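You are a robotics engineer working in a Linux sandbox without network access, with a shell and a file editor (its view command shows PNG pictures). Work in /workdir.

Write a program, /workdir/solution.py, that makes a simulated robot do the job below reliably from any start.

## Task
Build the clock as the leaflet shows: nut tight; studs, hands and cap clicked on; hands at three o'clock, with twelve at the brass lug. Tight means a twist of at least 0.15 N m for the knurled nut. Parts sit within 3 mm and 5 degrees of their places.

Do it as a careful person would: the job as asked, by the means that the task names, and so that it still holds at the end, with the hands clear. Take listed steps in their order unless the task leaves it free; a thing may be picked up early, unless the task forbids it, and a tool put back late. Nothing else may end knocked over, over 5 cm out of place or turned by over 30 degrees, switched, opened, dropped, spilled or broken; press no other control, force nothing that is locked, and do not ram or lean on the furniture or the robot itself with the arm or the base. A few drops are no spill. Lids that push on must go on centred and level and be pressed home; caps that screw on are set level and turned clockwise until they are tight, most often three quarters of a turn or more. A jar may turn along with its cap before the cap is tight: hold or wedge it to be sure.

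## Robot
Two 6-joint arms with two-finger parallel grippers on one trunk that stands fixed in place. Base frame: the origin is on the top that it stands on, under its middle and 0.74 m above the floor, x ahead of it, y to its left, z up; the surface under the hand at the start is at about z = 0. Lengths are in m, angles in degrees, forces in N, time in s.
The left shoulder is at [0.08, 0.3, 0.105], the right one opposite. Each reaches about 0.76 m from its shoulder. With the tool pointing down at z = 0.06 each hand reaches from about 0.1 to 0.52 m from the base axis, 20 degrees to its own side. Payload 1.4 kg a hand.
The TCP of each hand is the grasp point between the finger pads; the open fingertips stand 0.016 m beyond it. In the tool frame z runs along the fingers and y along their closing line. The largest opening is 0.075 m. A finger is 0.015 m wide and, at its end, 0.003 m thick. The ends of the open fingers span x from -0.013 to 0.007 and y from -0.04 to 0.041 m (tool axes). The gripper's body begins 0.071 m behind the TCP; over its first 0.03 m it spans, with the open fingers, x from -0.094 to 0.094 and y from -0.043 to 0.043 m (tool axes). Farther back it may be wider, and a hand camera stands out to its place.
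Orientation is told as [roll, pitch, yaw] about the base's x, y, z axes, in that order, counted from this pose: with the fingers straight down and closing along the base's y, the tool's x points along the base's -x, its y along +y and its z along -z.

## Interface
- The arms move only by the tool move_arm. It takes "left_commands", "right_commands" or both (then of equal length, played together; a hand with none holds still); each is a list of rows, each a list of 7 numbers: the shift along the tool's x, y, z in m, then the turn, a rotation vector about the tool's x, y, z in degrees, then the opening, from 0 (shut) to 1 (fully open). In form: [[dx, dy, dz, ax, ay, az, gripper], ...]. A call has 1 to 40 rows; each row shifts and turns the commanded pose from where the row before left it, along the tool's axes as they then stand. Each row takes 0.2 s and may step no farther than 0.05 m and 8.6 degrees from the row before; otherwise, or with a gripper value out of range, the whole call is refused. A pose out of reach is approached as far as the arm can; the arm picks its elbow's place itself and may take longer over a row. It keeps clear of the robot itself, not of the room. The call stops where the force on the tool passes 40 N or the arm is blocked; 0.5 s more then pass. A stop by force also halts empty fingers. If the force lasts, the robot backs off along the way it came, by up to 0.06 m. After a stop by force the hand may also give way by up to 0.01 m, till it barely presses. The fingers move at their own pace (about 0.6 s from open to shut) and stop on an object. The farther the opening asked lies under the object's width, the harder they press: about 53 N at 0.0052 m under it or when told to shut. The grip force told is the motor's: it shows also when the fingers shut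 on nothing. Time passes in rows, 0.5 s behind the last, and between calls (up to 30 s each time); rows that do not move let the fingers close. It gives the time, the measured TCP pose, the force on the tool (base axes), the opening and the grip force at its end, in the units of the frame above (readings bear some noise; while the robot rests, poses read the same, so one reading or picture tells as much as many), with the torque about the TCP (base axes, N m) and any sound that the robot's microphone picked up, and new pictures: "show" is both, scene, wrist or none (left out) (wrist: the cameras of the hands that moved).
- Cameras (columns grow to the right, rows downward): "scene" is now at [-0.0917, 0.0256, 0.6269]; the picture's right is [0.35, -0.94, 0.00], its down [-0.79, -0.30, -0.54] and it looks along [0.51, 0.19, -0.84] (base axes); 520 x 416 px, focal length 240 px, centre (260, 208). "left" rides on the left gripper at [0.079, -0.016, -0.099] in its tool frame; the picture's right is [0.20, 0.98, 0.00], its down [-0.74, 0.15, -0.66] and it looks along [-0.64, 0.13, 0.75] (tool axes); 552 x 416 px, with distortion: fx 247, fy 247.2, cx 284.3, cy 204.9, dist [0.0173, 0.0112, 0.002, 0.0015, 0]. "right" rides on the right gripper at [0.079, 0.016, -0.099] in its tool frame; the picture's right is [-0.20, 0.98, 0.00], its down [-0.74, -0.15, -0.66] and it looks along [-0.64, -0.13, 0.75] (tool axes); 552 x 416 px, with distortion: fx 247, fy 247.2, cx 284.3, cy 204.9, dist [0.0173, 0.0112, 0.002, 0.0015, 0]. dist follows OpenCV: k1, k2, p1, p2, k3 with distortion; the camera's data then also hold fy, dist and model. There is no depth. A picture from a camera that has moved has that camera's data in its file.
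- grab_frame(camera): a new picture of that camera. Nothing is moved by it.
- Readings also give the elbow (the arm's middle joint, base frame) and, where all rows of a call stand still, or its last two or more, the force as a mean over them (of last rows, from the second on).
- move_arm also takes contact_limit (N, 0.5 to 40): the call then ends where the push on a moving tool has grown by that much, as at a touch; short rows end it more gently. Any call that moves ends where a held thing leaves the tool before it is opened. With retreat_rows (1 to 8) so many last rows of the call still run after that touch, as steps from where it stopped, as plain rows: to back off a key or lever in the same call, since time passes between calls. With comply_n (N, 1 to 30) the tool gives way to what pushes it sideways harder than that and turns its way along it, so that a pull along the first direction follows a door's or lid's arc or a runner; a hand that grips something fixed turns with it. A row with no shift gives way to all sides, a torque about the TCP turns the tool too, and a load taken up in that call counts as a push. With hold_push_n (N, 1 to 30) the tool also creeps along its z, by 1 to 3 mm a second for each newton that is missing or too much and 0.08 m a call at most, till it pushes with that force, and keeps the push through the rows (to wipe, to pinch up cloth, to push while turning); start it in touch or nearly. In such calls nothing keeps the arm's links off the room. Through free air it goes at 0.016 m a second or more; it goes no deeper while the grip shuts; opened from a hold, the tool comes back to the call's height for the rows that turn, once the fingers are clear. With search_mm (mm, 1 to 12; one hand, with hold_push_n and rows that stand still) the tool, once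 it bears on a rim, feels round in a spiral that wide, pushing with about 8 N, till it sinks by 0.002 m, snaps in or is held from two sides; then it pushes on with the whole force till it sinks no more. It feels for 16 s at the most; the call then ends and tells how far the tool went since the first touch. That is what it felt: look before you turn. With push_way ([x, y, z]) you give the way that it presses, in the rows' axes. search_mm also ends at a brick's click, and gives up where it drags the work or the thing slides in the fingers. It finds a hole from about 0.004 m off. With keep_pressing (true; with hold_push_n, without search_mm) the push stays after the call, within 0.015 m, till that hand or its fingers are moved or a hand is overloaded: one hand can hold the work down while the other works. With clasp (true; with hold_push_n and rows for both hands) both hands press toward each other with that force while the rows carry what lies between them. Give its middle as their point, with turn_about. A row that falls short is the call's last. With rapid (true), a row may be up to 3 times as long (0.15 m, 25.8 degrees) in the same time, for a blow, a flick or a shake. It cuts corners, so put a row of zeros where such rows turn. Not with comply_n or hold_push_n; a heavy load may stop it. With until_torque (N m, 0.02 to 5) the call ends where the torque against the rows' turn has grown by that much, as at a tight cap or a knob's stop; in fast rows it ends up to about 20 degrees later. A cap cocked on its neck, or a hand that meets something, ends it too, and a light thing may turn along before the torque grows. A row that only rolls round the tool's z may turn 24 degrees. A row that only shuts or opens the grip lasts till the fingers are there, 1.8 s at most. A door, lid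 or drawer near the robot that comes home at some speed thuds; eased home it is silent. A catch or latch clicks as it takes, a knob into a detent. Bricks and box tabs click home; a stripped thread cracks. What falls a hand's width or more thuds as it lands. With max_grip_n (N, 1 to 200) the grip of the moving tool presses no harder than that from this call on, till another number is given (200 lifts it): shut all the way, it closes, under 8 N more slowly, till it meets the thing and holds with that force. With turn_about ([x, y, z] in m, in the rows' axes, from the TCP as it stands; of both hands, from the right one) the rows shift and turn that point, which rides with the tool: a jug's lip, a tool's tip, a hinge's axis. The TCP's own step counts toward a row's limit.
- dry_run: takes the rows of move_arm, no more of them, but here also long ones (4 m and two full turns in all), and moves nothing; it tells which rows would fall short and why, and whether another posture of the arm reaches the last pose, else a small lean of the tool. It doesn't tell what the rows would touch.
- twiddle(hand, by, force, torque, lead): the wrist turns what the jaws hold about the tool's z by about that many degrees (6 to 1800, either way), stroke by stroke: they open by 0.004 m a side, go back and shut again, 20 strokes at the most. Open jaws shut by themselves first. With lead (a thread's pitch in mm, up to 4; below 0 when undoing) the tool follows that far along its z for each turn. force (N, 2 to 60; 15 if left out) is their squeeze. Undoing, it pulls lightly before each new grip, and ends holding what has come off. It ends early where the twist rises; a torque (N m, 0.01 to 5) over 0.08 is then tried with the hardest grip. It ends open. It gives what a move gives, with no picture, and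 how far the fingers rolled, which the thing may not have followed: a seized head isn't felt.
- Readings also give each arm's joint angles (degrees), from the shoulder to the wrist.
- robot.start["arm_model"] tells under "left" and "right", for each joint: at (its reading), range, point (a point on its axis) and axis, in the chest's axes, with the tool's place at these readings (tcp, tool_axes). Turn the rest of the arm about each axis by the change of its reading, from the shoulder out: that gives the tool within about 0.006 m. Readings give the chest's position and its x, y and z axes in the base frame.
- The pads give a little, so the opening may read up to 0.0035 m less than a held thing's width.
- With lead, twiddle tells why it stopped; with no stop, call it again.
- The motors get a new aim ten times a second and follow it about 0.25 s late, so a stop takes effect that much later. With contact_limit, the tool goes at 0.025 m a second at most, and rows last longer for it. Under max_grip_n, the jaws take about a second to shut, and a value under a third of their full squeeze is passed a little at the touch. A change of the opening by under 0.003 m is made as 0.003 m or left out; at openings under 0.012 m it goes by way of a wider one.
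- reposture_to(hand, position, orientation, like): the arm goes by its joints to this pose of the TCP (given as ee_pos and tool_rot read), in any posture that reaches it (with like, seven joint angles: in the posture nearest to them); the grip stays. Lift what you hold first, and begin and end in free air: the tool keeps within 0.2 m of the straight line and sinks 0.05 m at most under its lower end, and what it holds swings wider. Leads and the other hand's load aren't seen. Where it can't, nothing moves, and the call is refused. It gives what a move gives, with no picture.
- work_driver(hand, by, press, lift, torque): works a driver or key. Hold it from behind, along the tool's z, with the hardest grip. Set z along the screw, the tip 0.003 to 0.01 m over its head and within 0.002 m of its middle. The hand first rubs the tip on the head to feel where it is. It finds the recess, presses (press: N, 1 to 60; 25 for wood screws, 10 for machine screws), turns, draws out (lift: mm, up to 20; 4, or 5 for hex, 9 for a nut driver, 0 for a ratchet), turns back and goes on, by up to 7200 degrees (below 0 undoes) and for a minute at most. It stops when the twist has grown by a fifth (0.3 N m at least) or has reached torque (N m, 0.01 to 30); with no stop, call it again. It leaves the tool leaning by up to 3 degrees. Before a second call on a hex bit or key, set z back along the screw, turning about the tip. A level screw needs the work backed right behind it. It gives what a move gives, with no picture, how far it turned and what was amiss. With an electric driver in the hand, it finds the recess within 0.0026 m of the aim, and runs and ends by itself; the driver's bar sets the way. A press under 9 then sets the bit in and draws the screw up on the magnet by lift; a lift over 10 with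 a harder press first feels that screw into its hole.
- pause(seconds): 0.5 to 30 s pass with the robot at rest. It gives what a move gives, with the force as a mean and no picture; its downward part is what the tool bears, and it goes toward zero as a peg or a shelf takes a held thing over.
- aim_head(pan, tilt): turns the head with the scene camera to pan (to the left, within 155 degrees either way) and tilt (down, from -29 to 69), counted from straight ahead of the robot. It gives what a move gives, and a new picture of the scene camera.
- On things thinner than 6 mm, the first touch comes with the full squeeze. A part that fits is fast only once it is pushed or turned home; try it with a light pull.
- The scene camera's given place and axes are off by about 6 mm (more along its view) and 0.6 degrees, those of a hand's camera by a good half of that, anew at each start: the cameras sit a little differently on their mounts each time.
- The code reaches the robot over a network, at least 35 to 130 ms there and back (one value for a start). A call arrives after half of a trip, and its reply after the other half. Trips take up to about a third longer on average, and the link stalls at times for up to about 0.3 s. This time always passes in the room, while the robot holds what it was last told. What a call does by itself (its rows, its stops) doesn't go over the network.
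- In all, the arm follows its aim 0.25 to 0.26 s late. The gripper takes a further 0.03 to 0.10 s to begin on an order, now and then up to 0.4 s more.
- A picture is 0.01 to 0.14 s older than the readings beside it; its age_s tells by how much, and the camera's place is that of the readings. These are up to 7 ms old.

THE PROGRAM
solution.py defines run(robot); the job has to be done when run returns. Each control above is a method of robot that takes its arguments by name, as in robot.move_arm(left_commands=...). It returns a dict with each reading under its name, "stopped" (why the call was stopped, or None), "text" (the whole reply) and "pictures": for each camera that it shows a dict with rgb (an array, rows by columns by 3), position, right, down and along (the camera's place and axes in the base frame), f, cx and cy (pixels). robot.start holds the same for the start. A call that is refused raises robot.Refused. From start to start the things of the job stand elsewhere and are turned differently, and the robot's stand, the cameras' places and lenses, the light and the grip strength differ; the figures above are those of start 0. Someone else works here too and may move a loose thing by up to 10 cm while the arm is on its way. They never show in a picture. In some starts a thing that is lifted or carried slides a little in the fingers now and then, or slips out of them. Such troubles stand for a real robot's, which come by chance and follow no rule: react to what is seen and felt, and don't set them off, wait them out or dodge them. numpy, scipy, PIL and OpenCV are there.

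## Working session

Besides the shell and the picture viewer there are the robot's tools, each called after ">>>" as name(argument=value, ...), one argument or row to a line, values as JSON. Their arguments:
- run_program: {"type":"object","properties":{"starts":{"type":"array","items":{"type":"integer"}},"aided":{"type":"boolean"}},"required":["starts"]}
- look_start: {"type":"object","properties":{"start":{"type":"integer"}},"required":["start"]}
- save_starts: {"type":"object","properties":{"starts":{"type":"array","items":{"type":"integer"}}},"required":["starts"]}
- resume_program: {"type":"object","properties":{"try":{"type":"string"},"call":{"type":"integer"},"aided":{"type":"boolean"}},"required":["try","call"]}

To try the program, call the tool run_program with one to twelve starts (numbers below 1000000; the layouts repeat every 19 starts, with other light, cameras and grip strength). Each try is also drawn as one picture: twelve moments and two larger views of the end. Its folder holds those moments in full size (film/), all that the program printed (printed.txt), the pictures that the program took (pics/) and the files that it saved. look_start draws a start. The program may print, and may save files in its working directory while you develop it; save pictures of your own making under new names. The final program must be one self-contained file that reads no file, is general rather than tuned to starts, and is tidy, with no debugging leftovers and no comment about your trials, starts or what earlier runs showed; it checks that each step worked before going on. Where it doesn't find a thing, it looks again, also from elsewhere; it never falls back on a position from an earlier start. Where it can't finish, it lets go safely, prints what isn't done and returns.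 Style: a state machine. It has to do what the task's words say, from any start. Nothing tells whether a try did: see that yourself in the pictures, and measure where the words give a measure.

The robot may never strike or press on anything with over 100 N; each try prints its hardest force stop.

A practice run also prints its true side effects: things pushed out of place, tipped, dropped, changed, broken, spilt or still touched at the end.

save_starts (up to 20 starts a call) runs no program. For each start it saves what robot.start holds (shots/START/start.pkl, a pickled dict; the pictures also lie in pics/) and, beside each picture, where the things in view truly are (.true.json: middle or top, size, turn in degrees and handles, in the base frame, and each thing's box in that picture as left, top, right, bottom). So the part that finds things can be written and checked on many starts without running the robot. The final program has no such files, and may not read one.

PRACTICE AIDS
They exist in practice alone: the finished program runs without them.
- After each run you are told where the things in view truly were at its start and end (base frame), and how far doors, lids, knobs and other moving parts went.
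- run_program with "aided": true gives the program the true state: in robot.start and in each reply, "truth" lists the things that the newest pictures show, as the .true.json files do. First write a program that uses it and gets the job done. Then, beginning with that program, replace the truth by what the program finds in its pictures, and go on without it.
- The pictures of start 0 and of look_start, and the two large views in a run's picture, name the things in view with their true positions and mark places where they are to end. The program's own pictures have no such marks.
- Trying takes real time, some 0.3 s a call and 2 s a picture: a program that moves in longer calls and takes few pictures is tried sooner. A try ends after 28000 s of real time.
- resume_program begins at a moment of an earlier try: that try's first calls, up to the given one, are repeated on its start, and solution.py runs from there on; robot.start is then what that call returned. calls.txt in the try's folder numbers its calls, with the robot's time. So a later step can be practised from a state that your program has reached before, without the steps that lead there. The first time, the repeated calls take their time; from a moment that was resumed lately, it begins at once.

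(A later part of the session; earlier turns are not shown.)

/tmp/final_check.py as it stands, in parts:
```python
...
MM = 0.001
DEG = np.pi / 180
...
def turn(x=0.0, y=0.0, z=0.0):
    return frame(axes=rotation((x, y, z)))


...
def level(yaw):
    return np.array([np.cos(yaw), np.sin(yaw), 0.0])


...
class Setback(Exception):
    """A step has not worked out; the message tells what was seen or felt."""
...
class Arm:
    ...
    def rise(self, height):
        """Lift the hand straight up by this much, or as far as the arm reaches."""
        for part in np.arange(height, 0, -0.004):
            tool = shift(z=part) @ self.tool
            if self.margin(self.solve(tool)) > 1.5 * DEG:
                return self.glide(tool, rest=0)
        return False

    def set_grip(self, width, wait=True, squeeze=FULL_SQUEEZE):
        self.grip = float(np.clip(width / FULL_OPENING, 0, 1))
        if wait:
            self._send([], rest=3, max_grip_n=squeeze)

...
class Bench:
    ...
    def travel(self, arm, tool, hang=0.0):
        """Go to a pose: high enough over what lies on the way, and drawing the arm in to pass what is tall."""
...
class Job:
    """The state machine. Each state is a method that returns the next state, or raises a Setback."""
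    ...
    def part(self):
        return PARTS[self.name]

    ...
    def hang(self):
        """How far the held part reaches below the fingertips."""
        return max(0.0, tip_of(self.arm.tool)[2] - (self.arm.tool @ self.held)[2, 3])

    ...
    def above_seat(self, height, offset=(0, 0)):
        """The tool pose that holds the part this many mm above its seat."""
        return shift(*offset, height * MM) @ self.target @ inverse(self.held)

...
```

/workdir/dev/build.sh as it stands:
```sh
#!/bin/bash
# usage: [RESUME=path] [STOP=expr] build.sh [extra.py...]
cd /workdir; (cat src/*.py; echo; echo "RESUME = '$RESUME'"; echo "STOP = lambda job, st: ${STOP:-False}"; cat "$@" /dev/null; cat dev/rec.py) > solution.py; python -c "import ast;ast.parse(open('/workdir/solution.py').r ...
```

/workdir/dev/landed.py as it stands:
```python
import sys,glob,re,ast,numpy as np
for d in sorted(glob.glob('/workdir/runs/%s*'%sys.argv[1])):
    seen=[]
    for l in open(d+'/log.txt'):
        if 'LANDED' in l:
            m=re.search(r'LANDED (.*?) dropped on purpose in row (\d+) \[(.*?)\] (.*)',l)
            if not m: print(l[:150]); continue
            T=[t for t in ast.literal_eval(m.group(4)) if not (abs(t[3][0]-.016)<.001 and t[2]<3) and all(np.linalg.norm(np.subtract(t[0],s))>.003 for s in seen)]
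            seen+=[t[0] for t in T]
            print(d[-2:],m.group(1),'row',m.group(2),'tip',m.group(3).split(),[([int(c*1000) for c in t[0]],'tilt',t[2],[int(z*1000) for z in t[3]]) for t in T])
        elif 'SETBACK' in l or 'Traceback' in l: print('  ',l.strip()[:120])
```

```bash
cd /workdir; cp -r src dev/src_043; cat src/a_geom.py src/b_vision.py; python dev/landed.py 042 | cut -c1-170; cat dev/core.py dev/sub.py
```

```text
"""Builds the clock: movement, face, washer, nut, four studs, hour hand, minute hand and cap, in this order.

The head camera finds the large things roughly. The hand cameras then fit models of the parts to their pictures;
this also shows how the arms' readings are off. Each part is picked up, carried to the case, set on by sight and
by feel, made fast, and looked at before the next one is taken. `Job` is the state machine that does this.
"""
from collections import namedtuple
from contextlib import suppress
from enum import Enum, auto
from itertools import chain, product

import cv2
import numpy as np
from scipy.spatial.transform import Rotation

MM = 0.001
DEG = np.pi / 180
UP = np.array([0, 0, 1.0])
TOOL_DOWN = np.diag([-1.0, 1.0, -1.0])


# ---------------------------------------------------------------- geometry

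def rotation(vector):
    return cv2.Rodrigues(np.asarray(vector, float))[0]


def rotation_vector(matrix):
    return Rotation.from_matrix(matrix[:3, :3]).as_rotvec()


def frame(place=(0, 0, 0), axes=np.eye(3)):
    pose = np.eye(4)
    pose[:3, :3], pose[:3, 3] = axes, place
    return pose


def shift(x=0.0, y=0.0, z=0.0):
    return frame((x, y, z))


def turn(x=0.0, y=0.0, z=0.0):
    return frame(axes=rotation((x, y, z)))


def at(x, y, z=0.0, yaw=0.0):
    """A level pose, given in mm and degrees."""
    return shift(x * MM, y * MM, z * MM) @ turn(z=yaw * DEG)


def inverse(pose):
    return frame(-pose[:3, :3].T @ pose[:3, 3], pose[:3, :3].T)


def carry(pose, points):
    return np.asarray(points, float) @ pose[:3, :3].T + pose[:3, 3]


def nudge(pose, step):
    """The pose shifted by step[:3] and turned by step[3:], both in its own axes."""
    return pose @ frame(step[:3], rotation(step[3:]))


def difference(start, end):
    """The step that nudges start to end."""
    between = inverse(start) @ end
    return np.r_[between[:3, 3], rotation_vector(between)]


def heading(pose):
    return np.arctan2(pose[1, 0], pose[0, 0])


def tilt(pose):
    return float(np.arccos(np.clip(pose[2, 2], -1, 1)))


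def levelled(pose):
    return frame(pose[:3, 3]) @ turn(z=heading(pose))


def level(yaw):
    return np.array([np.cos(yaw), np.sin(yaw), 0.0])


def wrap(angle, period=2 * np.pi):
    return (angle + period / 2) % period - period / 2


def norm(vector):
    return float(np.linalg.norm(vector))


def post_gaps(balls, posts):
    """The least distance between balls (x, y, z, radius) and upright cylinders (x, y, radius, top)."""
    across = np.linalg.norm(balls[:, None, :2] - posts[:, :2], axis=2) - posts[:, 2]
    above = balls[:, 2:3] - posts[:, 3]
    return (np.hypot(np.maximum(across, 0), np.maximum(above, 0)) - balls[:, 3:]).min(initial=1)


def ball_gaps(balls, others):
    return (np.linalg.norm(balls[:, None, :3] - others[:, :3], axis=2) - balls[:, 3:] - others[:, 3]).min()


def square_up(columns):
    u, _, vt = np.linalg.svd(np.array(columns, float).T)
    return u @ vt


# ---------------------------------------------------------------- pictures

class Picture:
    """One camera picture, colour-balanced on the green table top, with its lens and pose."""

    def __init__(self, data):
        self.pose = frame(data['position'], square_up([data['right'], data['down'], data['along']]))
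        self.focal = np.array([data['f'], data.get('fy', data['f'])], float)
        self.middle = np.array([data['cx'], data['cy']]) - 0.5
        self.lens = np.array(data.get('dist', [0] * 5), float)
        raw = np.asarray(data['rgb'], np.float32)
        self.height, self.width = raw.shape[:2]
        self.rgb = cv2.GaussianBlur(raw * self._balance(raw), (0, 0), 0.6)
        self.cover = []
        self._slopes = None

    @staticmethod
    def _balance(raw):
        pixels = cv2.blur(raw, (5, 5))[::4, ::4].reshape(-1, 3) + 1
        tint = np.log(pixels[:, [0, 2]] / pixels[:, [1]])
        green = (pixels[:, 1] > 45) & (tint.sum(1) < -0.25) & (tint.max(1) < 0.02) & (tint.min(1) > -0.55)
        if green.sum() < 200:
            return np.ones(3, np.float32)
        return (PAINT['table'] / np.median(pixels[green] / pixels[green][:, [1]], 0)
                / np.percentile(pixels[green, 1], 70)).astype(np.float32)

    def project(self, points):
        local = (np.asarray(points, float) - self.pose[:3, 3]) @ self.pose[:3, :3]
        x, y = np.moveaxis(local[..., :2] / np.maximum(local[..., 2:], 0.005), -1, 0)
        k1, k2, p1, p2, k3 = self.lens
        r2 = np.minimum(x * x + y * y, 4)
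        gain = 1 + r2 * (k1 + r2 * (k2 + r2 * k3))
        return np.stack([x * gain + 2 * p1 * x * y + p2 * (r2 + 2 * x * x),
                         y * gain + 2 * p2 * x * y + p1 * (r2 + 2 * y * y)], -1) * self.focal + self.middle

    def inside(self, pixels, border=3):
        return ((pixels >= border) & (pixels < [self.width - border, self.height - border])).all(-1)

    def sample(self, pixels, image=None):
        grid = pixels.astype(np.float32)
        return cv2.remap(self.rgb if image is None else image, grid[..., 0], grid[..., 1],
                         cv2.INTER_LINEAR, borderMode=cv2.BORDER_REPLICATE)

    def slopes(self):
        """Colour gradients along columns and rows, relative to the local brightness."""
        if self._slopes is None:
            soft = cv2.GaussianBlur(self.rgb, (0, 0), 1.2)
            level = soft.mean(2, keepdims=True) + 8
            self._slopes = np.dstack([np.gradient(soft, axis=1), np.gradient(soft, axis=0)]) / level
        return self._slopes


# ---------------------------------------------------------------- fitting models to pictures

Solid = namedtuple('Solid', 'corners paint traced convex', defaults=(True, True))
Edges = namedtuple('Edges', 'points pixels normals probes paints')
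Fit = namedtuple('Fit', 'pose quality count weight')


def fill(mask, outline, value):
    cv2.fillPoly(mask, [np.round(np.clip(outline, -3000, 3000) * 16).astype(np.int32)], value, shift=4)


def silhouette(picture, points, convex=True):
    """The outline of a convex solid or of a flat polygon, as indices and as pixels."""
    pixels = picture.project(points)
    if convex:
        order = cv2.convexHull(pixels.astype(np.float32), returnPoints=False)[:, 0]
    else:
        order = np.arange(len(pixels))[::1 if cv2.contourArea(pixels.astype(np.float32), True) > 0 else -1]
    return order, pixels[order]


def cover_mask(picture):
    """Pixels that the gripper hides, or may hide."""
    mask = np.zeros((picture.height, picture.width), np.uint8)
    for points in picture.cover:
        fill(mask, silhouette(picture, points)[1], 1)
    return cv2.dilate(mask, np.ones((5, 5), np.uint8)) > 0


def colour_probe(inner, outer):
    """Weights on R, G, B that give about 1 for the step between two paints, whatever the light."""
    lighter = np.clip(np.log(inner.sum() / outer.sum()), -1, 1)
    probe = inner / norm(inner) - outer / norm(outer) + 0.12 * lighter
    return probe * ((inner + outer).mean() / 2 + 8) / (probe @ (inner - outer))


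def visible_edges(picture, solids, pose, ground='table', spacing=2.0):
    """Points on the outlines of convex solids, painted in their order, with the colour step at each."""
    labels = np.zeros((picture.height, picture.width), np.uint8)
    outlines = []
    for number, solid in enumerate(solids, 1):
        order, outline = silhouette(picture, carry(pose, solid.corners), solid.convex)
        fill(labels, outline, number)
        outlines.append((solid.corners[order], outline))
    if picture.cover:
        labels[cover_mask(picture)] = 255
    paints = [ground] + [solid.paint for solid in solids]
    found = []
    for number, (solid, (corners, outline)) in enumerate(zip(solids, outlines), 1):
        if not solid.traced:
            continue
        sides = np.roll(outline, -1, 0) - outline
        lengths = np.hypot(*sides.T) + 1e-9
        spans = np.minimum(lengths, 300)
        ends = np.cumsum(spans)
        along = np.arange(spacing / 2, ends[-1], spacing)
        side = np.searchsorted(ends, along)
        share = (1 - (ends[side] - along) / spans[side])[:, None]
        points = corners[side] * (1 - share) + np.roll(corners, -1, 0)[side] * share
        normals = sides[side, ::-1] * [1, -1] / lengths[side, None]
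        pixels = picture.project(carry(pose, points))
        shown = picture.inside(pixels, 4)
        points, pixels, normals = points[shown], pixels[shown], normals[shown]
        inner, outer = (labels[tuple(np.round(pixels + reach * normals).astype(int).T[::-1])] for reach in (-1, 2))
        for behind in np.unique(outer[(inner == number) & (outer < number)]):
            other = paints[behind]
            if other is not None and other != solid.paint:
                pick = (inner == number) & (outer == behind)
                probe = colour_probe(PAINT[solid.paint], PAINT[other])
                found.append((points[pick], pixels[pick], normals[pick], np.tile(probe, (pick.sum(), 1)),
                              np.full(pick.sum(), number - 1)))
    if not found:
        return None
    return Edges(*map(np.concatenate, zip(*found)))


def edge_offsets(picture, edges, pixels, window):
    """How far along its normal each edge lies from where it is expected, and how plain it is."""
    steps = np.arange(-2 * window - 2, 2 * window + 2.1, 0.5)
    colours = picture.sample(pixels[:, None] + steps[:, None] * edges.normals[:, None])
    profile = np.einsum('nsc,nc->ns', colours, edges.probes)
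    level = colours.mean(2)
    step = profile[:, :-4] - profile[:, 4:]
    before, here, after = step[:, :-2], step[:, 1:-1], step[:, 2:]
    strength = here / ((level[:, 1:-5] + level[:, 5:-1]) / 2 + 8)
    where = steps[3:-3] + 0.25 * (before - after) / np.minimum(before + after - 2 * here, -1e-6)
    plain = np.where((here >= before) & (here > after), np.clip(strength / 0.4, 0, 1), 0)
    best = np.argmax(plain ** 2 * np.exp(-0.5 * np.minimum((where / window) ** 2, 50)), 1)
    rows = np.arange(len(best))
    return np.clip(where[rows, best], -50, 50), plain[rows, best]


def slide(picture, edges, reach):
    """The shift in the picture, within reach pixels, that best lays the edges on it, and its score."""
    slopes = np.pad(picture.slopes(), ((reach, reach), (reach, reach), (0, 0)))
    total = np.zeros((2 * reach + 1, 2 * reach + 1), np.float32)
    chosen = np.arange(0, len(edges.pixels), 1 + len(edges.pixels) // 250)
    for i in chosen:
        column, row = np.round(edges.pixels[i]).astype(int)
        weights = -np.outer(edges.normals[i], edges.probes[i]).ravel().astype(np.float32)
        total += np.clip(slopes[row:row + 2 * reach + 1, column:column + 2 * reach + 1] @ weights / 0.14, 0, 1)
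    row, column = np.unravel_index(total.argmax(), total.shape)
    return np.array([column - reach, row - reach], float), total.max() / len(chosen)


def fit_model(picture, solids, guess, spread, reach=0, ground='table'):
    """The pose of a model, near a guess that may be off by spread (three shifts, three turns)."""
    spread = np.asarray(spread, float)
    step = np.zeros(6)

    def linearise(edges):
        pixels = picture.project(carry(nudge(guess, step * spread), edges.points))
        moved = [picture.project(carry(nudge(guess, (step + 0.01 * unit) * spread), edges.points))
                 for unit in np.eye(6)]
        return pixels, np.stack(moved, -1) / 0.01 - pixels[..., None] / 0.01

    if reach:
        edges = visible_edges(picture, solids, guess, ground)
        if edges is None:
            return Fit(guess, 0.0, 0, np.zeros((6, 6)))
        offset, _ = slide(picture, edges, reach)
        motion = linearise(edges)[1].mean(0)
        step = motion.T @ np.linalg.solve(motion @ motion.T + 0.25 * np.eye(2), offset)
    for window in (10, 7) * (reach >= 20) + (4, 3, 2, 1.5, 1, 1):
        edges = visible_edges(picture, solids, nudge(guess, step * spread), ground)
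        if edges is None:
            return Fit(guess, 0.0, 0, np.zeros((6, 6)))
        pixels, motion = linearise(edges)
        offsets, plain = edge_offsets(picture, edges, pixels, window)
        rates = np.einsum('nk,nkj->nj', edges.normals, motion)
        change = np.zeros(6)
        for _ in range(5):
            misfit = offsets - rates @ change
            weights = plain ** 2 / (1 + (misfit / (0.6 * window)) ** 2) ** 2
            weight = rates.T * weights @ rates
            change = np.linalg.solve(weight + np.eye(6), rates.T @ (weights * offsets) - step)
        step = step + change
    quality = float(np.mean(np.minimum(1.5 * plain, 1) * (np.abs(misfit) < 1.2)))
    return Fit(nudge(guess, step * spread), quality, len(plain), weight / np.outer(spread, spread))



def recognise(picture, solids, guesses, spread, reach, ground='table'):
    """The best fit from the three most promising of many guesses."""
    def promise(guess):
        edges = visible_edges(picture, solids, guess, ground)
        return 0 if edges is None else slide(picture, edges, reach)[1] * min(1, len(edges.pixels) / 20)

    guesses = sorted(guesses, key=promise, reverse=True)[:3]
    return max((fit_model(picture, solids, guess, spread, reach, ground) for guess in guesses),
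               key=lambda fit: fit.quality)


def turnings(pose, step, span=180):
    return [pose @ turn(z=angle * DEG) for angle in np.arange(-span, span, step)]
61 washer row 11 tip ['338.', '153.', '76.'] [([333, 107, 36], 'tilt', 0, [34, 37])]
61 nut row 6 tip ['307.', '13.', '84.'] [([260, -58, 11], 'tilt', 0, [8, 14])]
61 stud at 12 row 7 tip ['290.', '57.', '87.'] [([226, 51, 6], 'tilt', 180, [0, 11])]
61 stud at 3 row 3 tip ['166.', '-2.', '86.'] [([42, 78, 7], 'tilt', 86, [-3, 16])]
61 stud at 6 row 7 tip ['238.', '54.', '88.'] [([176, -17, 14], 'tilt', 0, [8, 19])]
61 stud at 9 row 9 tip ['246.', '24.', '84.'] [([181, -44, 14], 'tilt', 0, [8, 19])]
61 hour hand row 6 tip ['315.', '91.', '83.'] [([259, 8, 7], 'tilt', 11, [-1, 15])]
61 minute hand row 6 tip ['181.', '124.', '92.'] [([177, 145, 2], 'tilt', 2, [-2, 7])]
61 cap row 8 tip ['286.', '-46.', '83.'] [([346, -115, 6], 'tilt', 88, [-2, 14])]
62 washer row 6 tip ['339.', '108.', '80.'] [([322, 27, 10], 'tilt', 0, [8, 11])]
62 nut row 6 tip ['335.', '35.', '85.'] [([310, -37, 19], 'tilt', 90, [3, 35])]
62 stud at 12 row 7 tip ['319.', '75.', '88.'] [([243, 39, 14], 'tilt', 0, [8, 19])]
62 stud at 3 row 8 tip ['323.', '71.', '80.'] [([237, 42, 14], 'tilt', 0, [8, 19]), ([261, 26, 14], 'tilt', 180, [8, 19])]
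62 stud at 6 row 12 tip ['271.', '148.', '87.'] [([216, 39, 14], 'tilt', 0, [8, 19])]
62 stud at 9 row 6 tip ['252.', '-34.', '84.'] [([205, -81, 14], 'tilt', 0, [8, 19])]
   [303] SETBACK hour hand the hour hand is not where it lay
   [316] SETBACK hour hand the hour hand is not where it lay
   [328] SETBACK hour hand the hour hand is not where it lay
   [341] SETBACK hour hand the hour hand is not where it lay
   [353] SETBACK hour hand the hour hand is not where it lay
   [374] SETBACK hour hand the fingers did not close on the hour hand
   [387] SETBACK hour hand the hour hand is not where it lay
66 washer row 9 tip ['352.', '131.', '81.'] [([379, 85, 36], 'tilt', 0, [34, 37])]
66 nut row 5 tip ['248.', '-46.', '83.'] [([209, -74, 3], 'tilt', 0, [0, 6])]
66 stud at 12 row 6 tip ['381.', '115.', '84.'] [([329, 64, 6], 'tilt', 180, [0, 11])]
66 stud at 3 row 9 tip ['338.', '87.', '60.'] [([308, -3, 15], 'tilt', 86, [5, 24])]
66 stud at 6 row 10 tip ['302.', '95.', '92.'] [([304, 77, 6], 'tilt', 180, [0, 11])]
66 stud at 9 row 3 tip ['325.', '-87.', '87.'] [([266, -184, 7], 'tilt', 88, [-3, 17])]
   [321] SETBACK hour hand the left hand was stopped in row 3 (left hand): the held thing left the tool
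   [335] SETBACK hour hand the hour hand is not where it lay
   [349] SETBACK hour hand the hour hand is not where it lay
   [363] SETBACK hour hand the hour hand is not where it lay
   [425] SETBACK hour hand the fingers did not close on the hour hand
   [453] SETBACK hour hand the fingers did not close on the hour hand
   [476] SETBACK hour hand the fingers did not close on the hour hand
68 washer row 8 tip ['344.', '132.', '78.'] [([359, 66, 7], 'tilt', 23, [-2, 16])]
68 nut row 6 tip ['384.', '8.', '83.'] [([378, -40, 11], 'tilt', 0, [8, 14])]
68 stud at 12 row 8 tip ['368.', '78.', '84.'] [([293, 46, 7], 'tilt', 86, [-3, 16])]
68 stud at 3 row 12 tip ['340.', '85.', '67.'] [([337, 76, 40], 'tilt', 0, [34, 45])]
68 stud at 6 row 6 tip ['300.', '-52.', '88.'] [([285, -108, 14], 'tilt', 0, [8, 19])]
68 stud at 9 row 5 tip ['237.', '131.', '86.'] [([184, 117, 6], 'tilt', 0, [0, 11])]
68 hour hand row 9 tip ['337.', '150.', '79.'] [([342, 89, 43], 'tilt', 18, [33, 53])]
68 minute hand row 10 tip ['278.', '129.', '92.'] [([104, 92, 6], 'tilt', 90, [-4, 17])]
68 cap row 4 tip ['217.', '111.', '85.'] [([171, 130, 5], 'tilt', 0, [0, 10])]
import sys,pickle,json,glob,os
sys.path.insert(0,'/workdir/dev')
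def _load(*names):
    for n in names: exec(compile(open(f'/workdir/src/{n}.py').read(),f'/workdir/src/{n}.py','exec'),globals())
_load(*sorted(os.path.basename(f)[:-3] for f in glob.glob('/workdir/src/*.py')))
np.set_printoptions(suppress=True,linewidth=200,precision=4)
from base import rpy2R, R2rpy, Kin as OldKin
def save(name,im): cv2.imwrite('/workdir/pics/'+name,np.ascontiguousarray(np.clip(im,0,255).astype(np.uint8)[...,::-1]))
def grid(ims,cols):
    ims=list(ims); h=max(i.shape[0] for i in ims); w=max(i.shape[1] for i in ims)
    ims=[cv2.copyMakeBorder(i,0,h-i.shape[0],0,w-i.shape[1],0) for i in ims]
    while len(ims)%cols: ims.append(np.zeros_like(ims[0]))
    return np.vstack([np.hstack(ims[i:i+cols]) for i in range(0,len(ims),cols)])
def logs(run): return pickle.load(open(f'/workdir/runs/{run}/log.pkl','rb'))
def shots(d,side,tag):
    for e in d['L' if side=='left' else 'R']:
        if e.get('tag')==tag and side in e['rep']['pictures']:
            r=e['rep']; c=Picture(r['pictures'][side]); c.rep=r; c.side=side
            c.tool=frame(r[side+'_ee_pos'],rpy2R(r[side+'_tool_rot'])); c.q=np.radians(r[side+'_joint angles'])[[0,1,3,4,5,6]]; c.opening=r[side+'_opening']
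            yield c
def overlay(pic,items,scale=3,box=None,pad=15,rot=True,ground='table'):
    "items: list of (solids,pose)"
    im=cv2.resize(np.clip(pic.rgb*1.15,0,255).astype(np.uint8),None,fx=scale,fy=scale,interpolation=cv2.INTER_CUBIC); allp=[]
    for solids,pose in items:
        e=visible_edges(pic,solids,pose,ground)
        if e is None: continue
        o,pl=edge_offsets(pic,e,e.pixels,1); allp.append(e.pixels)
        for u,oo,p in zip(e.pixels,o,pl):
            col=(0,255,255) if abs(oo)<0.6 and p>0.4 else (255,255,0) if abs(oo)<1.2 and p>0.4 else (255,0,255)
            cv2.circle(im,tuple(np.round(((u+.5)*scale-.5)*16).astype(int)),12,col,-1,cv2.LINE_AA,4)
    if box is None and allp:
        a=np.concatenate(allp); box=np.r_[a.min(0)-pad,a.max(0)+pad]
    if box is not None:
        b=(np.maximum(box,0)*scale).astype(int); im=im[b[1]:b[3],b[0]:b[2]]
    return np.ascontiguousarray(im[::-1,::-1] if rot else im)
def topview(pic,pose,z,half,res=0.0003):
    n=int(half/res); a=-np.arange(-n,n+1)*res
    X,Y=np.meshgrid(a,a,indexing='ij')
    return pic.sample(pic.project(carry(pose,np.stack([X,Y,np.full_like(X,z)],-1))))
def carry(pose, points): return np.asarray(points, float)[...,:3] @ pose[:3, :3].T + pose[:3, 3]
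def calib(model,P,free,views,spread,iters=4,window=1.5,ground='table',verbose=True):
    "views: list of [pic,pose,(prior pose)]; model(P,pic)->solids"
    P=dict(P); spread=np.asarray(spread,float)
    for it in range(iters):
        H=np.eye(len(free))*0.02; g=np.zeros(len(free)); Q=[]
        for v in views:
            p=v[0]; S=model(P,p)
            f=fit_model(p,S,v[2] if len(v)>2 else v[1],spread,ground=ground); v[1]=f.pose; Q.append(f.quality)
            D=[model({**P,k:P[k]+0.01},p) for k in free]
            S2=[s._replace(corners=np.hstack([s.corners]+[(d[i].corners-s.corners)/0.01 for d in D])) for i,s in enumerate(S)]
            e=visible_edges(p,S2,f.pose,ground)
            if e is None: continue
            o,pl=edge_offsets(p,e,e.pixels,window); X=e.points[:,:3]
            J=[(p.project(carry(nudge(f.pose,0.01*u*spread),X))-e.pixels)/0.01 for u in np.eye(6)]
            J+=[(p.project(carry(f.pose,X+0.01*e.points[:,3+3*k:6+3*k]))-e.pixels)/0.01 for k in range(len(free))]
            J=np.einsum('nk,jnk->nj',e.normals,np.array(J)); w=pl**2/(1+(o/(0.6*window))**2)**2
            A=J.T*w@J; b=J.T@(w*o); A[:6,:6]+=np.eye(6)
            if len(v)>2: b[:6]-=difference(v[2],f.pose)/spread
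            K=A[6:,:6]@np.linalg.inv(A[:6,:6]); H+=A[6:,6:]-K@A[:6,6:]; g+=b[6:]-K@b[:6]
        dx=np.linalg.solve(H,g)
        for k,x in zip(free,dx): P[k]+=float(np.clip(x*1.3,-1.5,1.5))
        if verbose and (it==iters-1 or it==0): print('q',np.mean(Q).round(3),np.min(Q).round(2),{k:round(P[k],2) for k in free})
    return P
def paints(views,model,names=None):
    acc={}
    for v in views:
        p=v[0]; S=model(p); lab=np.zeros((p.height,p.width),np.uint8)
        for n,s in enumerate(S,1): fill(lab,silhouette(p,carry(v[1],s.corners),np.ptp(s.corners[:,2])==0)[1],n)
        if p.cover: lab[cover_mask(p)]=255
        for n,s in enumerate(S,1):
            m=cv2.erode((lab==n).astype(np.uint8),np.ones((3,3)))>0
            if m.sum()>3: acc.setdefault(s.paint,[]).append(np.median(p.rgb[m],0))
    for k,a in acc.items(): print(k,np.percentile(a,[10,50,90],axis=0).round().astype(int).tolist())
RUN5=['005_start0','005_start7','005_start1','005_start3','005_start9','005_start13']
class FakeRobot:
    def __init__(s,i=0): s.start=pickle.load(open(f'/workdir/shots/{i}/start.pkl','rb'))
class Rec:
    def __init__(s,run):
        s.dir=sorted(glob.glob(f'/workdir/runs/{run}')or glob.glob(f'/workdir/runs/{run}*'))[0]; d=pickle.load(open(s.dir+'/rec.pkl','rb')); s.calls=d['calls']; s.fits=d['fits']; s.start=d['start']; s.moves=d.get('moves'); s.looks=d.get('looks',{}); s.base=d.get('base',0); s.calls=[('',{},{'pictures':{}})]*s.base+s.calls
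        files=sorted((f for f in glob.glob(s.dir+'/pics/*.png') if not os.path.basename(f).startswith('000')),key=lambda f:(int(os.path.basename(f).split('_')[0]),f))
        n=sum(len(c[2]['pictures']) for c in s.calls); files=files[len(files)-n:]
        s.file={}; k=0
        for i,(n,kw,r) in enumerate(s.calls,1):
            for c in sorted(r['pictures']):
                s.file[i]=files[k]; k+=1
    def pic(s,call):
        d=dict(list(s.calls[call-1][2]['pictures'].values())[-1]); d['rgb']=cv2.imread(s.file[call])[...,::-1]; p=Picture(d); p.call=call; p.rep=s.calls[call-1][2]; p.side=list(p.rep['pictures'])[-1]
        if call in s.looks: p.pose=s.looks[call]['pose']; p.cover=s.looks[call]['cover']; p.tool=s.looks[call]['tool']
        for f in s.fits:
            if f['call']==call: p.pose=f['pose']; p.cover=f['cover']; break
        return p
    def at(s,call):
        out=[]
        for f in s.fits:
            if f['call']==call: out.append(dict(f,solids=[Solid(*x) for x in f['solids']],fit=Fit(*f['fit'])))
        return out
    def show(s,call,scale=2.5,which=None,**k):
        p=s.pic(call); fs=s.at(call)
        if which is not None: fs=[fs[i] for i in which]
        im=overlay(p,[(f['solids'],f['fit'].pose) for f in fs],scale,**k); cv2.putText(im,str(call),(4,14),0,0.5,(255,255,0),1); return im
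    def truth(s,call,name):
        return [t for t in s.calls[call-1][2].get('truth') or [] if t['name']==name]
def checkpoint(path):
    "load a job checkpoint offline"
    class U(pickle.Unpickler):
        def persistent_load(s,i): return None if i=='robot' else i[1] if isinstance(i,tuple) else globals()[i]
        def find_class(s,m,n): return globals()[n] if n in ('Solid','Fit','Part','State') else super().find_class(m,n)
    return U(open(glob.glob('/workdir/runs/'+path)[0],'rb')).load()[0]
def log(*a): print(*[('%.2f'%x) if isinstance(x,float) else x for x in a])
def pp(pose): return '%s %s' % ((pose[:3, 3] / MM).round(1), Rotation.from_matrix(pose[:3, :3]).as_euler('xyz', degrees=True).round(1))
def near(*a): return ''
def sub(f,*pairs):
    f='/workdir/'+f; s=open(f).read()
    for a,b in zip(pairs[::2],pairs[1::2]):
        assert s.count(a)==1,(f,s.count(a),a); s=s.replace(a,b)
    open(f,'w').write(s)
def between(f,a,b,new):
    f='/workdir/'+f; s=open(f).read(); i=s.index(a); j=s.index(b,i) if b else len(s); open(f,'w').write(s[:i]+new+s[j:])
```

```bash
cd /workdir; cat > dev/dropm.py <<'EOF'

_set_on = Job.set_on
_DROPPED = set()
def _set_on2(self):
    if self.name != 'movement' or _DROPPED: return _set_on(self)
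    _DROPPED.add(self.name)
    rig, arm = self.rig, self.arm
    rng = np.random.default_rng(int(abs(rig.places['board'][0, 3]) * 1e6))
    self.target = rig.case @ self.part.seat
    r = rng.choice([3, 6, 12, 25, 45, 70]) * MM; a = rng.uniform(0, 7); yaw = rng.normal() * (2 + r / MM / 2) * DEG
    self.target = self.target @ turn(z=np.clip(yaw, -0.3, 0.3))
    rig.travel(arm, self.above_seat(26 if r < 0.01 else 42, r * level(a)[:2]), self.hang())
    arm.set_grip(0.07); arm.robot.pause(seconds=1); arm.rise(0.04); arm.set_grip(0)
    raise Setback('dropped on purpose %.0f mm off' % (r / MM))
Job.set_on = _set_on2
EOF
STOP="st.name=='PICK' and len(job.setbacks)>0 and job.setbacks[-1].startswith('xx') or len(job.setbacks)>2 or job.name=='face'" dev/build.sh dev/dropm.py
```

```text
(no output)
```

>>> run_program(
  starts=[72,73,75,76,77,78,80,81,82,74],
  aided=true,
)

```text
start 72: the program ran to its end; ended at 197 s after 94 calls; force stops 0; side effects: none; picture: runs/044_start72/film.png
truly, at the start (base frame, m): clock movement middle [0.163, -0.226, 0.027], turned 16.0 degrees; poured clock face middle [0.283, 0.364, 0.034], turned -103.0 degrees; washer middle [0.329, -0.009, 0.018], turned -102.0 degrees; knurled nut middle [0.317, -0.068, 0.019], turned -102.0 degrees; hour stud middle [0.213, 0.021, 0.022], turned -102.0 degrees; hour stud middle [0.204, -0.022, 0.022], turned -102.0 degrees; hour stud middle [0.195, -0.065, 0.022], turned -102.0 degrees; hour stud middle [0.187, -0.108, 0.022], turned -102.0 degrees; hour hand middle [0.289, -0.008, 0.019], turned -102.0 degrees; minute hand middle [0.233, -0.081, 0.019], turned -12.0 degrees; clock case middle [0.307, 0.15, 0.021], turned -90.0 degrees; long frame rail middle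 [0.282, 0.505, 0.011], turned 0.0 degrees; clock leaflet middle [0.563, 0.092, 0.133], turned -81.0 degrees; short frame rail middle [0.282, 0.554, 0.011], turned 0.0 degrees; peg board middle [0.26, -0.056, 0.01], turned -102.0 degrees; long frame rail middle [0.282, 0.603, 0.011], turned 0.0 degrees
truly, at the end (base frame, m): clock movement middle [0.29, 0.15, 0.042], turned -73.0 degrees; poured clock face middle [0.283, 0.364, 0.034], turned -103.0 degrees; washer middle [0.329, -0.009, 0.018], turned -102.0 degrees; knurled nut middle [0.317, -0.068, 0.019], turned -102.0 degrees; hour stud middle [0.213, 0.021, 0.022], turned -102.0 degrees; hour stud middle [0.195, -0.065, 0.022], turned -102.0 degrees; hour hand middle [0.289, -0.008, 0.019], turned -102.0 degrees; minute hand middle [0.233, -0.081, 0.019], turned -12.0 degrees; centre cap middle [0.305, -0.126, 0.021], turned -102.0 degrees; drying puck middle [0.283, 0.364, 0.015], turned -123.0 degrees; long frame rail middle [0.282, 0.505, 0.011], turned 0.0 degrees; clock case middle [0.307, 0.15, 0.021], turned -90.0 degrees; short frame rail middle [0.282, 0.554, 0.011], turned 0.0 degrees; long frame rail middle [0.282, 0.603, 0.011], turned 0.0 degrees; peg board middle [0.26, -0.056, 0.01], turned -102.0 degrees; short frame rail middle [0.282, 0.652, 0.011], turned 0.0 degrees

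start 73: the program ran to its end; ended at 194 s after 99 calls; force stops 0; side effects: none; picture: runs/044_start73/film.png
truly, at the start (base frame, m): clock movement middle [0.417, -0.027, 0.027], turned 163.0 degrees; poured clock face middle [0.372, 0.354, 0.034], turned -61.0 degrees; washer middle [0.268, -0.036, 0.018], turned -60.0 degrees; knurled nut middle [0.298, -0.088, 0.019], turned -60.0 degrees; hour stud middle [0.161, -0.09, 0.022], turned -60.0 degrees; hour stud middle [0.183, -0.128, 0.022], turned -60.0 degrees; hour stud middle [0.205, -0.166, 0.022], turned -60.0 degrees; hour stud middle [0.226, -0.205, 0.022], turned -60.0 degrees; hour hand middle [0.237, -0.062, 0.019], turned -60.0 degrees; minute hand middle [0.243, -0.153, 0.019], turned 30.0 degrees; drying puck middle [0.372, 0.354, 0.015], turned -81.0 degrees; clock case middle [0.357, 0.15, 0.021], turned -90.0 degrees; long frame rail middle [0.332, 0.505, 0.011], turned 0.0 degrees; peg board middle [0.247, -0.117, 0.01], turned -60.0 degrees; short frame rail middle [0.332, 0.554, 0.011], turned 0.0 degrees; clock leaflet middle [0.62, 0.068, 0.133], turned -92.0 degrees
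truly, at the end (base frame, m): clock movement middle [0.324, 0.157, 0.046], turned -94.0 degrees; poured clock face middle [0.372, 0.354, 0.034], turned -61.0 degrees; washer middle [0.268, -0.036, 0.018], turned -60.0 degrees; knurled nut middle [0.298, -0.088, 0.019], turned -60.0 degrees; hour stud middle [0.161, -0.09, 0.022], turned -60.0 degrees; hour stud middle [0.226, -0.205, 0.022], turned -60.0 degrees; hour hand middle [0.237, -0.062, 0.019], turned -60.0 degrees; minute hand middle [0.243, -0.153, 0.019], turned 30.0 degrees; centre cap middle [0.328, -0.14, 0.021], turned -60.0 degrees; drying puck middle [0.372, 0.354, 0.015], turned -81.0 degrees; clock case middle [0.357, 0.15, 0.021], turned -90.0 degrees; long frame rail middle [0.332, 0.505, 0.011], turned 0.0 degrees; peg board middle [0.247, -0.117, 0.01], turned -60.0 degrees; short frame rail middle [0.332, 0.554, 0.011], turned 0.0 degrees; long frame rail middle [0.332, 0.603, 0.011], turned 0.0 degrees; clock leaflet middle [0.62, 0.068, 0.133], turned -92.0 degrees

start 75: the program ran to its end; ended at 187 s after 102 calls; force stops 0; side effects: none; picture: runs/044_start75/film.png
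truly, at the start (base frame, m): clock movement middle [0.394, -0.043, 0.027], turned 42.0 degrees; poured clock face middle [0.246, 0.358, 0.034], turned -64.0 degrees; washer middle [0.234, -0.012, 0.018], turned -105.0 degrees; knurled nut middle [0.218, -0.07, 0.019], turned -105.0 degrees; hour hand middle [0.194, -0.008, 0.019], turned -105.0 degrees; minute hand middle [0.133, -0.078, 0.019], turned -15.0 degrees; clock case middle [0.307, 0.15, 0.021], turned -90.0 degrees; clock leaflet middle [0.582, 0.173, 0.133], turned -94.0 degrees; long frame rail middle [0.282, 0.505, 0.011], turned 0.0 degrees; short frame rail middle [0.282, 0.554, 0.011], turned 0.0 degrees; long frame rail middle [0.282, 0.603, 0.011], turned 0.0 degrees; peg board middle [0.162, -0.054, 0.01], turned -105.0 degrees; short frame rail middle [0.282, 0.652, 0.011], turned 0.0 degrees
truly, at the end (base frame, m): clock movement middle [0.28, 0.157, 0.043], turned -72.0 degrees; poured clock face middle [0.246, 0.358, 0.034], turned -64.0 degrees; washer middle [0.234, -0.012, 0.018], turned -105.0 degrees; knurled nut middle [0.218, -0.07, 0.019], turned -105.0 degrees; hour hand middle [0.194, -0.008, 0.019], turned -105.0 degrees; minute hand middle [0.133, -0.078, 0.019], turned -15.0 degrees; drying puck middle [0.246, 0.358, 0.015], turned -84.0 degrees; clock case middle [0.307, 0.15, 0.021], turned -90.0 degrees; long frame rail middle [0.282, 0.505, 0.011], turned 0.0 degrees; short frame rail middle [0.282, 0.554, 0.011], turned 0.0 degrees; peg board middle [0.162, -0.054, 0.01], turned -105.0 degrees; long frame rail middle [0.282, 0.603, 0.011], turned 0.0 degrees; clock leaflet middle [0.582, 0.173, 0.133], turned -94.0 degrees; short frame rail middle [0.282, 0.652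, 0.011], turned 0.0 degrees

start 76: the program ran to its end; ended at 216 s after 118 calls; force stops 0; side effects: none; picture: runs/044_start76/film.png
truly, at the start (base frame, m): clock movement middle [0.394, -0.02, 0.027], turned 31.0 degrees; poured clock face middle [0.239, 0.381, 0.034], turned -89.0 degrees; washer middle [0.23, -0.026, 0.018], turned -65.0 degrees; knurled nut middle [0.255, -0.08, 0.019], turned -65.0 degrees; hour hand middle [0.197, -0.049, 0.019], turned -65.0 degrees; minute hand middle [0.196, -0.141, 0.019], turned 25.0 degrees; clock case middle [0.307, 0.15, 0.021], turned -90.0 degrees; clock leaflet middle [0.614, 0.157, 0.133], turned -88.0 degrees; long frame rail middle [0.282, 0.505, 0.011], turned 0.0 degrees; peg board middle [0.202, -0.105, 0.01], turned -65.0 degrees; short frame rail middle [0.282, 0.554, 0.011], turned 0.0 degrees; long frame rail middle [0.282, 0.603, 0.011], turned 0.0 degrees; short frame rail middle [0.282, 0.652, 0.011], turned 0.0 degrees
truly, at the end (base frame, m): clock movement middle [0.283, 0.15, 0.037], turned -90.0 degrees; poured clock face middle [0.239, 0.381, 0.034], turned -89.0 degrees; washer middle [0.23, -0.026, 0.018], turned -65.0 degrees; knurled nut middle [0.255, -0.08, 0.019], turned -65.0 degrees; hour hand middle [0.197, -0.049, 0.019], turned -65.0 degrees; minute hand middle [0.196, -0.141, 0.019], turned 25.0 degrees; centre cap middle [0.281, -0.135, 0.021], turned -65.0 degrees; clock case middle [0.307, 0.15, 0.021], turned -90.0 degrees; peg board middle [0.202, -0.105, 0.01], turned -65.0 degrees; clock leaflet middle [0.614, 0.157, 0.133], turned -88.0 degrees; long frame rail middle [0.282, 0.505, 0.011], turned 0.0 degrees; short frame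 rail middle [0.282, 0.554, 0.011], turned 0.0 degrees

start 77: the program ran to its end; ended at 196 s after 113 calls; force stops 0; side effects: none; picture: runs/044_start77/film.png
truly, at the start (base frame, m): clock movement middle [0.462, -0.032, 0.027], turned 131.0 degrees; poured clock face middle [0.325, 0.348, 0.034], turned -82.0 degrees; washer middle [0.358, 0.006, 0.018], turned -83.0 degrees; knurled nut middle [0.365, -0.054, 0.019], turned -83.0 degrees; hour hand middle [0.319, -0.006, 0.019], turned -83.0 degrees; minute hand middle [0.289, -0.093, 0.019], turned 7.0 degrees; centre cap middle [0.372, -0.113, 0.021], turned -83.0 degrees; drying puck middle [0.325, 0.348, 0.015], turned -102.0 degrees; clock case middle [0.357, 0.15, 0.021], turned -90.0 degrees; long frame rail middle [0.332, 0.505, 0.011], turned 0.0 degrees; peg board middle [0.307, -0.06, 0.01], turned -83.0 degrees; short frame rail middle [0.332, 0.554, 0.011], turned 0.0 degrees; clock leaflet middle [0.676, 0.197, 0.133], turned -91.0 degrees; long frame rail middle [0.332, 0.603, 0.011], turned 0.0 degrees; short frame rail middle [0.332, 0.652, 0.011], turned 0.0 degrees
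truly, at the end (base frame, m): clock movement middle [0.333, 0.15, 0.037], turned -90.0 degrees; poured clock face middle [0.325, 0.348, 0.034], turned -82.0 degrees; washer middle [0.358, 0.006, 0.018], turned -83.0 degrees; knurled nut middle [0.365, -0.054, 0.019], turned -83.0 degrees; hour stud middle [0.254, -0.133, 0.022], turned -83.0 degrees; hour hand middle [0.319, -0.006, 0.019], turned -83.0 degrees; minute hand middle [0.289, -0.093, 0.019], turned 7.0 degrees; centre cap middle [0.372, -0.113, 0.021], turned -83.0 degrees; clock case middle [0.357, 0.15, 0.021], turned -90.0 degrees; peg board middle [0.307, -0.06, 0.01], turned -83.0 degrees; clock leaflet middle [0.676, 0.197, 0.133], turned -91.0 degrees; long frame rail middle [0.332, 0.505, 0.011], turned 0.0 degrees; short frame rail middle [0.332, 0.554, 0.011], turned 0.0 degrees

start 78: the program ran to its end; ended at 191 s after 98 calls; force stops 0; side effects: none; picture: runs/044_start78/film.png
truly, at the start (base frame, m): clock movement middle [0.462, -0.09, 0.027], turned -168.0 degrees; poured clock face middle [0.338, 0.364, 0.034], turned -79.0 degrees; washer middle [0.311, 0.012, 0.018], turned -97.0 degrees; knurled nut middle [0.304, -0.048, 0.019], turned -97.0 degrees; hour stud middle [0.187, -0.011, 0.022], turned -97.0 degrees; hour stud middle [0.182, -0.055, 0.022], turned -97.0 degrees; hour stud middle [0.176, -0.098, 0.022], turned -97.0 degrees; hour hand middle [0.27, 0.01, 0.019], turned -97.0 degrees; minute hand middle [0.22, -0.068, 0.019], turned -7.0 degrees; drying puck middle [0.338, 0.364, 0.015], turned -99.0 degrees; clock case middle [0.357, 0.15, 0.021], turned -90.0 degrees; clock leaflet middle [0.621, 0.205, 0.133], turned -81.0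 degrees; long frame rail middle [0.332, 0.505, 0.011], turned 0.0 degrees; short frame rail middle [0.332, 0.554, 0.011], turned 0.0 degrees; peg board middle [0.245, -0.04, 0.01], turned -97.0 degrees; long frame rail middle [0.332, 0.603, 0.011], turned 0.0 degrees
truly, at the end (base frame, m): clock movement middle [0.344, 0.163, 0.044], turned -118.0 degrees; poured clock face middle [0.338, 0.364, 0.034], turned -79.0 degrees; washer middle [0.311, 0.012, 0.018], turned -97.0 degrees; knurled nut middle [0.304, -0.048, 0.019], turned -97.0 degrees; hour hand middle [0.27, 0.01, 0.019], turned -97.0 degrees; minute hand middle [0.22, -0.068, 0.019], turned -7.0 degrees; centre cap middle [0.296, -0.107, 0.021], turned -97.0 degrees; drying puck middle [0.338, 0.364, 0.015], turned -99.0 degrees; clock case middle [0.357, 0.15, 0.021], turned -90.0 degrees; long frame rail middle [0.332, 0.505, 0.011], turned 0.0 degrees; short frame rail middle [0.332, 0.554, 0.011], turned 0.0 degrees; peg board middle [0.245, -0.04, 0.01], turned -97.0 degrees; clock leaflet middle [0.621, 0.205, 0.133], turned -81.0 degrees; long frame rail middle [0.332, 0.603, 0.011], turned 0.0 degrees; short frame rail middle [0.332, 0.652, 0.011], turned 0.0 degrees

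start 80: the program ran to its end; ended at 198 s after 99 calls; force stops 0; side effects: none; picture: runs/044_start80/film.png
truly, at the start (base frame, m): clock movement middle [0.384, -0.111, 0.027], turned -22.0 degrees; poured clock face middle [0.326, 0.346, 0.034], turned -90.0 degrees; washer middle [0.261, -0.038, 0.018], turned -119.0 degrees; knurled nut middle [0.231, -0.091, 0.019], turned -119.0 degrees; hour hand middle [0.222, -0.025, 0.019], turned -119.0 degrees; minute hand middle [0.147, -0.078, 0.019], turned -29.0 degrees; drying puck middle [0.326, 0.346, 0.015], turned -110.0 degrees; clock case middle [0.357, 0.15, 0.021], turned -90.0 degrees; long frame rail middle [0.332, 0.505, 0.011], turned 0.0 degrees; clock leaflet middle [0.623, 0.175, 0.133], turned -74.0 degrees; short frame rail middle [0.332, 0.554, 0.011], turned 0.0 degrees; long frame rail middle [0.332, 0.603, 0.011], turned 0.0 degrees; peg board middle [0.18, -0.062, 0.01], turned -119.0 degrees; short frame rail middle [0.332, 0.652, 0.011], turned 0.0 degrees
truly, at the end (base frame, m): clock movement middle [0.449, 0.092, 0.031], turned -105.0 degrees; poured clock face middle [0.326, 0.346, 0.034], turned -90.0 degrees; washer middle [0.261, -0.038, 0.018], turned -119.0 degrees; knurled nut middle [0.231, -0.091, 0.019], turned -119.0 degrees; hour hand middle [0.222, -0.025, 0.019], turned -119.0 degrees; minute hand middle [0.147, -0.078, 0.019], turned -29.0 degrees; clock case middle [0.357, 0.15, 0.021], turned -90.0 degrees; clock leaflet middle [0.623, 0.175, 0.133], turned -74.0 degrees; peg board middle [0.18, -0.062, 0.01], turned -119.0 degrees; long frame rail middle [0.332, 0.505, 0.011], turned 0.0 degrees

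start 81: the program ran to its end; ended at 201 s after 94 calls; force stops 0; side effects: none; picture: runs/044_start81/film.png
truly, at the start (base frame, m): clock movement middle [0.492, -0.046, 0.027], turned 103.0 degrees; poured clock face middle [0.242, 0.386, 0.034], turned -89.0 degrees; washer middle [0.312, 0.004, 0.018], turned -100.0 degrees; knurled nut middle [0.302, -0.055, 0.019], turned -100.0 degrees; hour stud middle [0.195, 0.031, 0.022], turned -100.0 degrees; hour stud middle [0.188, -0.013, 0.022], turned -100.0 degrees; hour stud middle [0.18, -0.056, 0.022], turned -100.0 degrees; hour stud middle [0.172, -0.099, 0.022], turned -100.0 degrees; hour hand middle [0.272, 0.004, 0.019], turned -100.0 degrees; minute hand middle [0.218, -0.071, 0.019], turned -10.0 degrees; clock case middle [0.357, 0.15, 0.021], turned -90.0 degrees; long frame rail middle [0.332, 0.505, 0.011], turned 0.0 degrees; clock leaflet middle [0.659, 0.202, 0.133], turned -88.0 degrees; short frame rail middle [0.332, 0.554, 0.011], turned 0.0 degrees; peg board middle [0.244, -0.045, 0.01], turned -100.0 degrees; long frame rail middle [0.332, 0.603, 0.011], turned 0.0 degrees
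truly, at the end (base frame, m): clock movement middle [0.334, 0.153, 0.046], turned -88.0 degrees; poured clock face middle [0.242, 0.386, 0.034], turned -89.0 degrees; washer middle [0.312, 0.004, 0.018], turned -100.0 degrees; knurled nut middle [0.302, -0.055, 0.019], turned -100.0 degrees; hour stud middle [0.195, 0.031, 0.022], turned -100.0 degrees; hour stud middle [0.188, -0.013, 0.022], turned -100.0 degrees; hour stud middle [0.18, -0.056, 0.022], turned -100.0 degrees; hour stud middle [0.172, -0.099, 0.022], turned -100.0 degrees; hour hand middle [0.272, 0.004, 0.019], turned -100.0 degrees; minute hand middle [0.218, -0.071, 0.019], turned -10.0 degrees; centre cap middle [0.291, -0.114, 0.021], turned -100.0 degrees; clock case middle [0.357, 0.15, 0.021], turned -90.0 degrees; peg board middle [0.244, -0.045, 0.01], turned -100.0 degrees; clock leaflet middle [0.659, 0.202, 0.133], turned -88.0 degrees; long frame rail middle [0.332, 0.505, 0.011], turned 0.0 degrees; short frame rail middle [0.332, 0.554, 0.011], turned 0.0 degrees

start 82: the program ran to its end; ended at 206 s after 97 calls; force stops 0; side effects: none; picture: runs/044_start82/film.png
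truly, at the start (base frame, m): clock movement middle [0.467, -0.094, 0.027], turned -7.0 degrees; poured clock face middle [0.386, 0.338, 0.034], turned -80.0 degrees; washer middle [0.274, -0.035, 0.018], turned -82.0 degrees; knurled nut middle [0.282, -0.095, 0.019], turned -82.0 degrees; hour hand middle [0.235, -0.047, 0.019], turned -82.0 degrees; minute hand middle [0.207, -0.135, 0.019], turned 8.0 degrees; drying puck middle [0.386, 0.338, 0.015], turned -100.0 degrees; clock case middle [0.357, 0.15, 0.021], turned -90.0 degrees; long frame rail middle [0.332, 0.505, 0.011], turned 0.0 degrees; short frame rail middle [0.332, 0.554, 0.011], turned 0.0 degrees; peg board middle [0.224, -0.102, 0.01], turned -82.0 degrees; clock leaflet middle [0.617, 0.073, 0.133], turned -90.0 degrees; long frame rail middle [0.332, 0.603, 0.011], turned 0.0 degrees; short frame rail middle [0.332, 0.652, 0.011], turned 0.0 degrees
truly, at the end (base frame, m): clock movement middle [0.342, 0.144, 0.046], turned -93.0 degrees; poured clock face middle [0.386, 0.338, 0.034], turned -80.0 degrees; washer middle [0.274, -0.035, 0.018], turned -82.0 degrees; hour hand middle [0.235, -0.047, 0.019], turned -82.0 degrees; minute hand middle [0.207, -0.135, 0.019], turned 8.0 degrees; clock leaflet middle [0.617, 0.073, 0.133], turned -90.0 degrees; short frame rail middle [0.332, 0.554, 0.011], turned 0.0 degrees; long frame rail middle [0.332, 0.505, 0.011], turned 0.0 degrees; clock case middle [0.357, 0.15, 0.021], turned -90.0 degrees; long frame rail middle [0.332, 0.603, 0.011], turned 0.0 degrees; short frame rail middle [0.332, 0.652, 0.011], turned 0.0 degrees; peg board middle [0.224, -0.102, 0.01], turned -82.0 degrees; back board middle [0.332, 0.83, 0.016], turned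 -90.0 degrees

start 74: the program ran to its end; ended at 195 s after 91 calls; force stops 0; side effects: none; picture: runs/044_start74/film.png
truly, at the start (base frame, m): clock movement middle [0.405, -0.12, 0.027], turned -138.0 degrees; poured clock face middle [0.265, 0.317, 0.034], turned -78.0 degrees; washer middle [0.317, -0.104, 0.018], turned -91.0 degrees; knurled nut middle [0.316, -0.164, 0.019], turned -91.0 degrees; hour stud middle [0.195, -0.228, 0.022], turned -91.0 degrees; hour hand middle [0.277, -0.111, 0.019], turned -91.0 degrees; minute hand middle [0.236, -0.193, 0.019], turned -1.0 degrees; long frame rail middle [0.332, 0.455, 0.011], turned 0.0 degrees; clock leaflet middle [0.608, 0.203, 0.133], turned -102.0 degrees; peg board middle [0.258, -0.163, 0.01], turned -91.0 degrees; clock case middle [0.357, 0.1, 0.021], turned -90.0 degrees; short frame rail middle [0.332, 0.504, 0.011], turned 0.0 degrees; long frame rail middle [0.332, 0.553, 0.011], turned 0.0 degrees; short frame rail middle [0.332, 0.602, 0.011], turned 0.0 degrees
truly, at the end (base frame, m): clock movement middle [0.337, 0.097, 0.041], turned -119.0 degrees; poured clock face middle [0.265, 0.317, 0.034], turned -78.0 degrees; washer middle [0.317, -0.104, 0.018], turned -91.0 degrees; knurled nut middle [0.316, -0.164, 0.019], turned -91.0 degrees; hour hand middle [0.277, -0.111, 0.019], turned -91.0 degrees; minute hand middle [0.236, -0.193, 0.019], turned -1.0 degrees; centre cap middle [0.315, -0.224, 0.021], turned -91.0 degrees; clock case middle [0.357, 0.1, 0.021], turned -90.0 degrees; peg board middle [0.258, -0.163, 0.01], turned -91.0 degrees; clock leaflet middle [0.608, 0.203, 0.133], turned -102.0 degrees; short frame rail middle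 [0.332, 0.504, 0.011], turned 0.0 degrees
```

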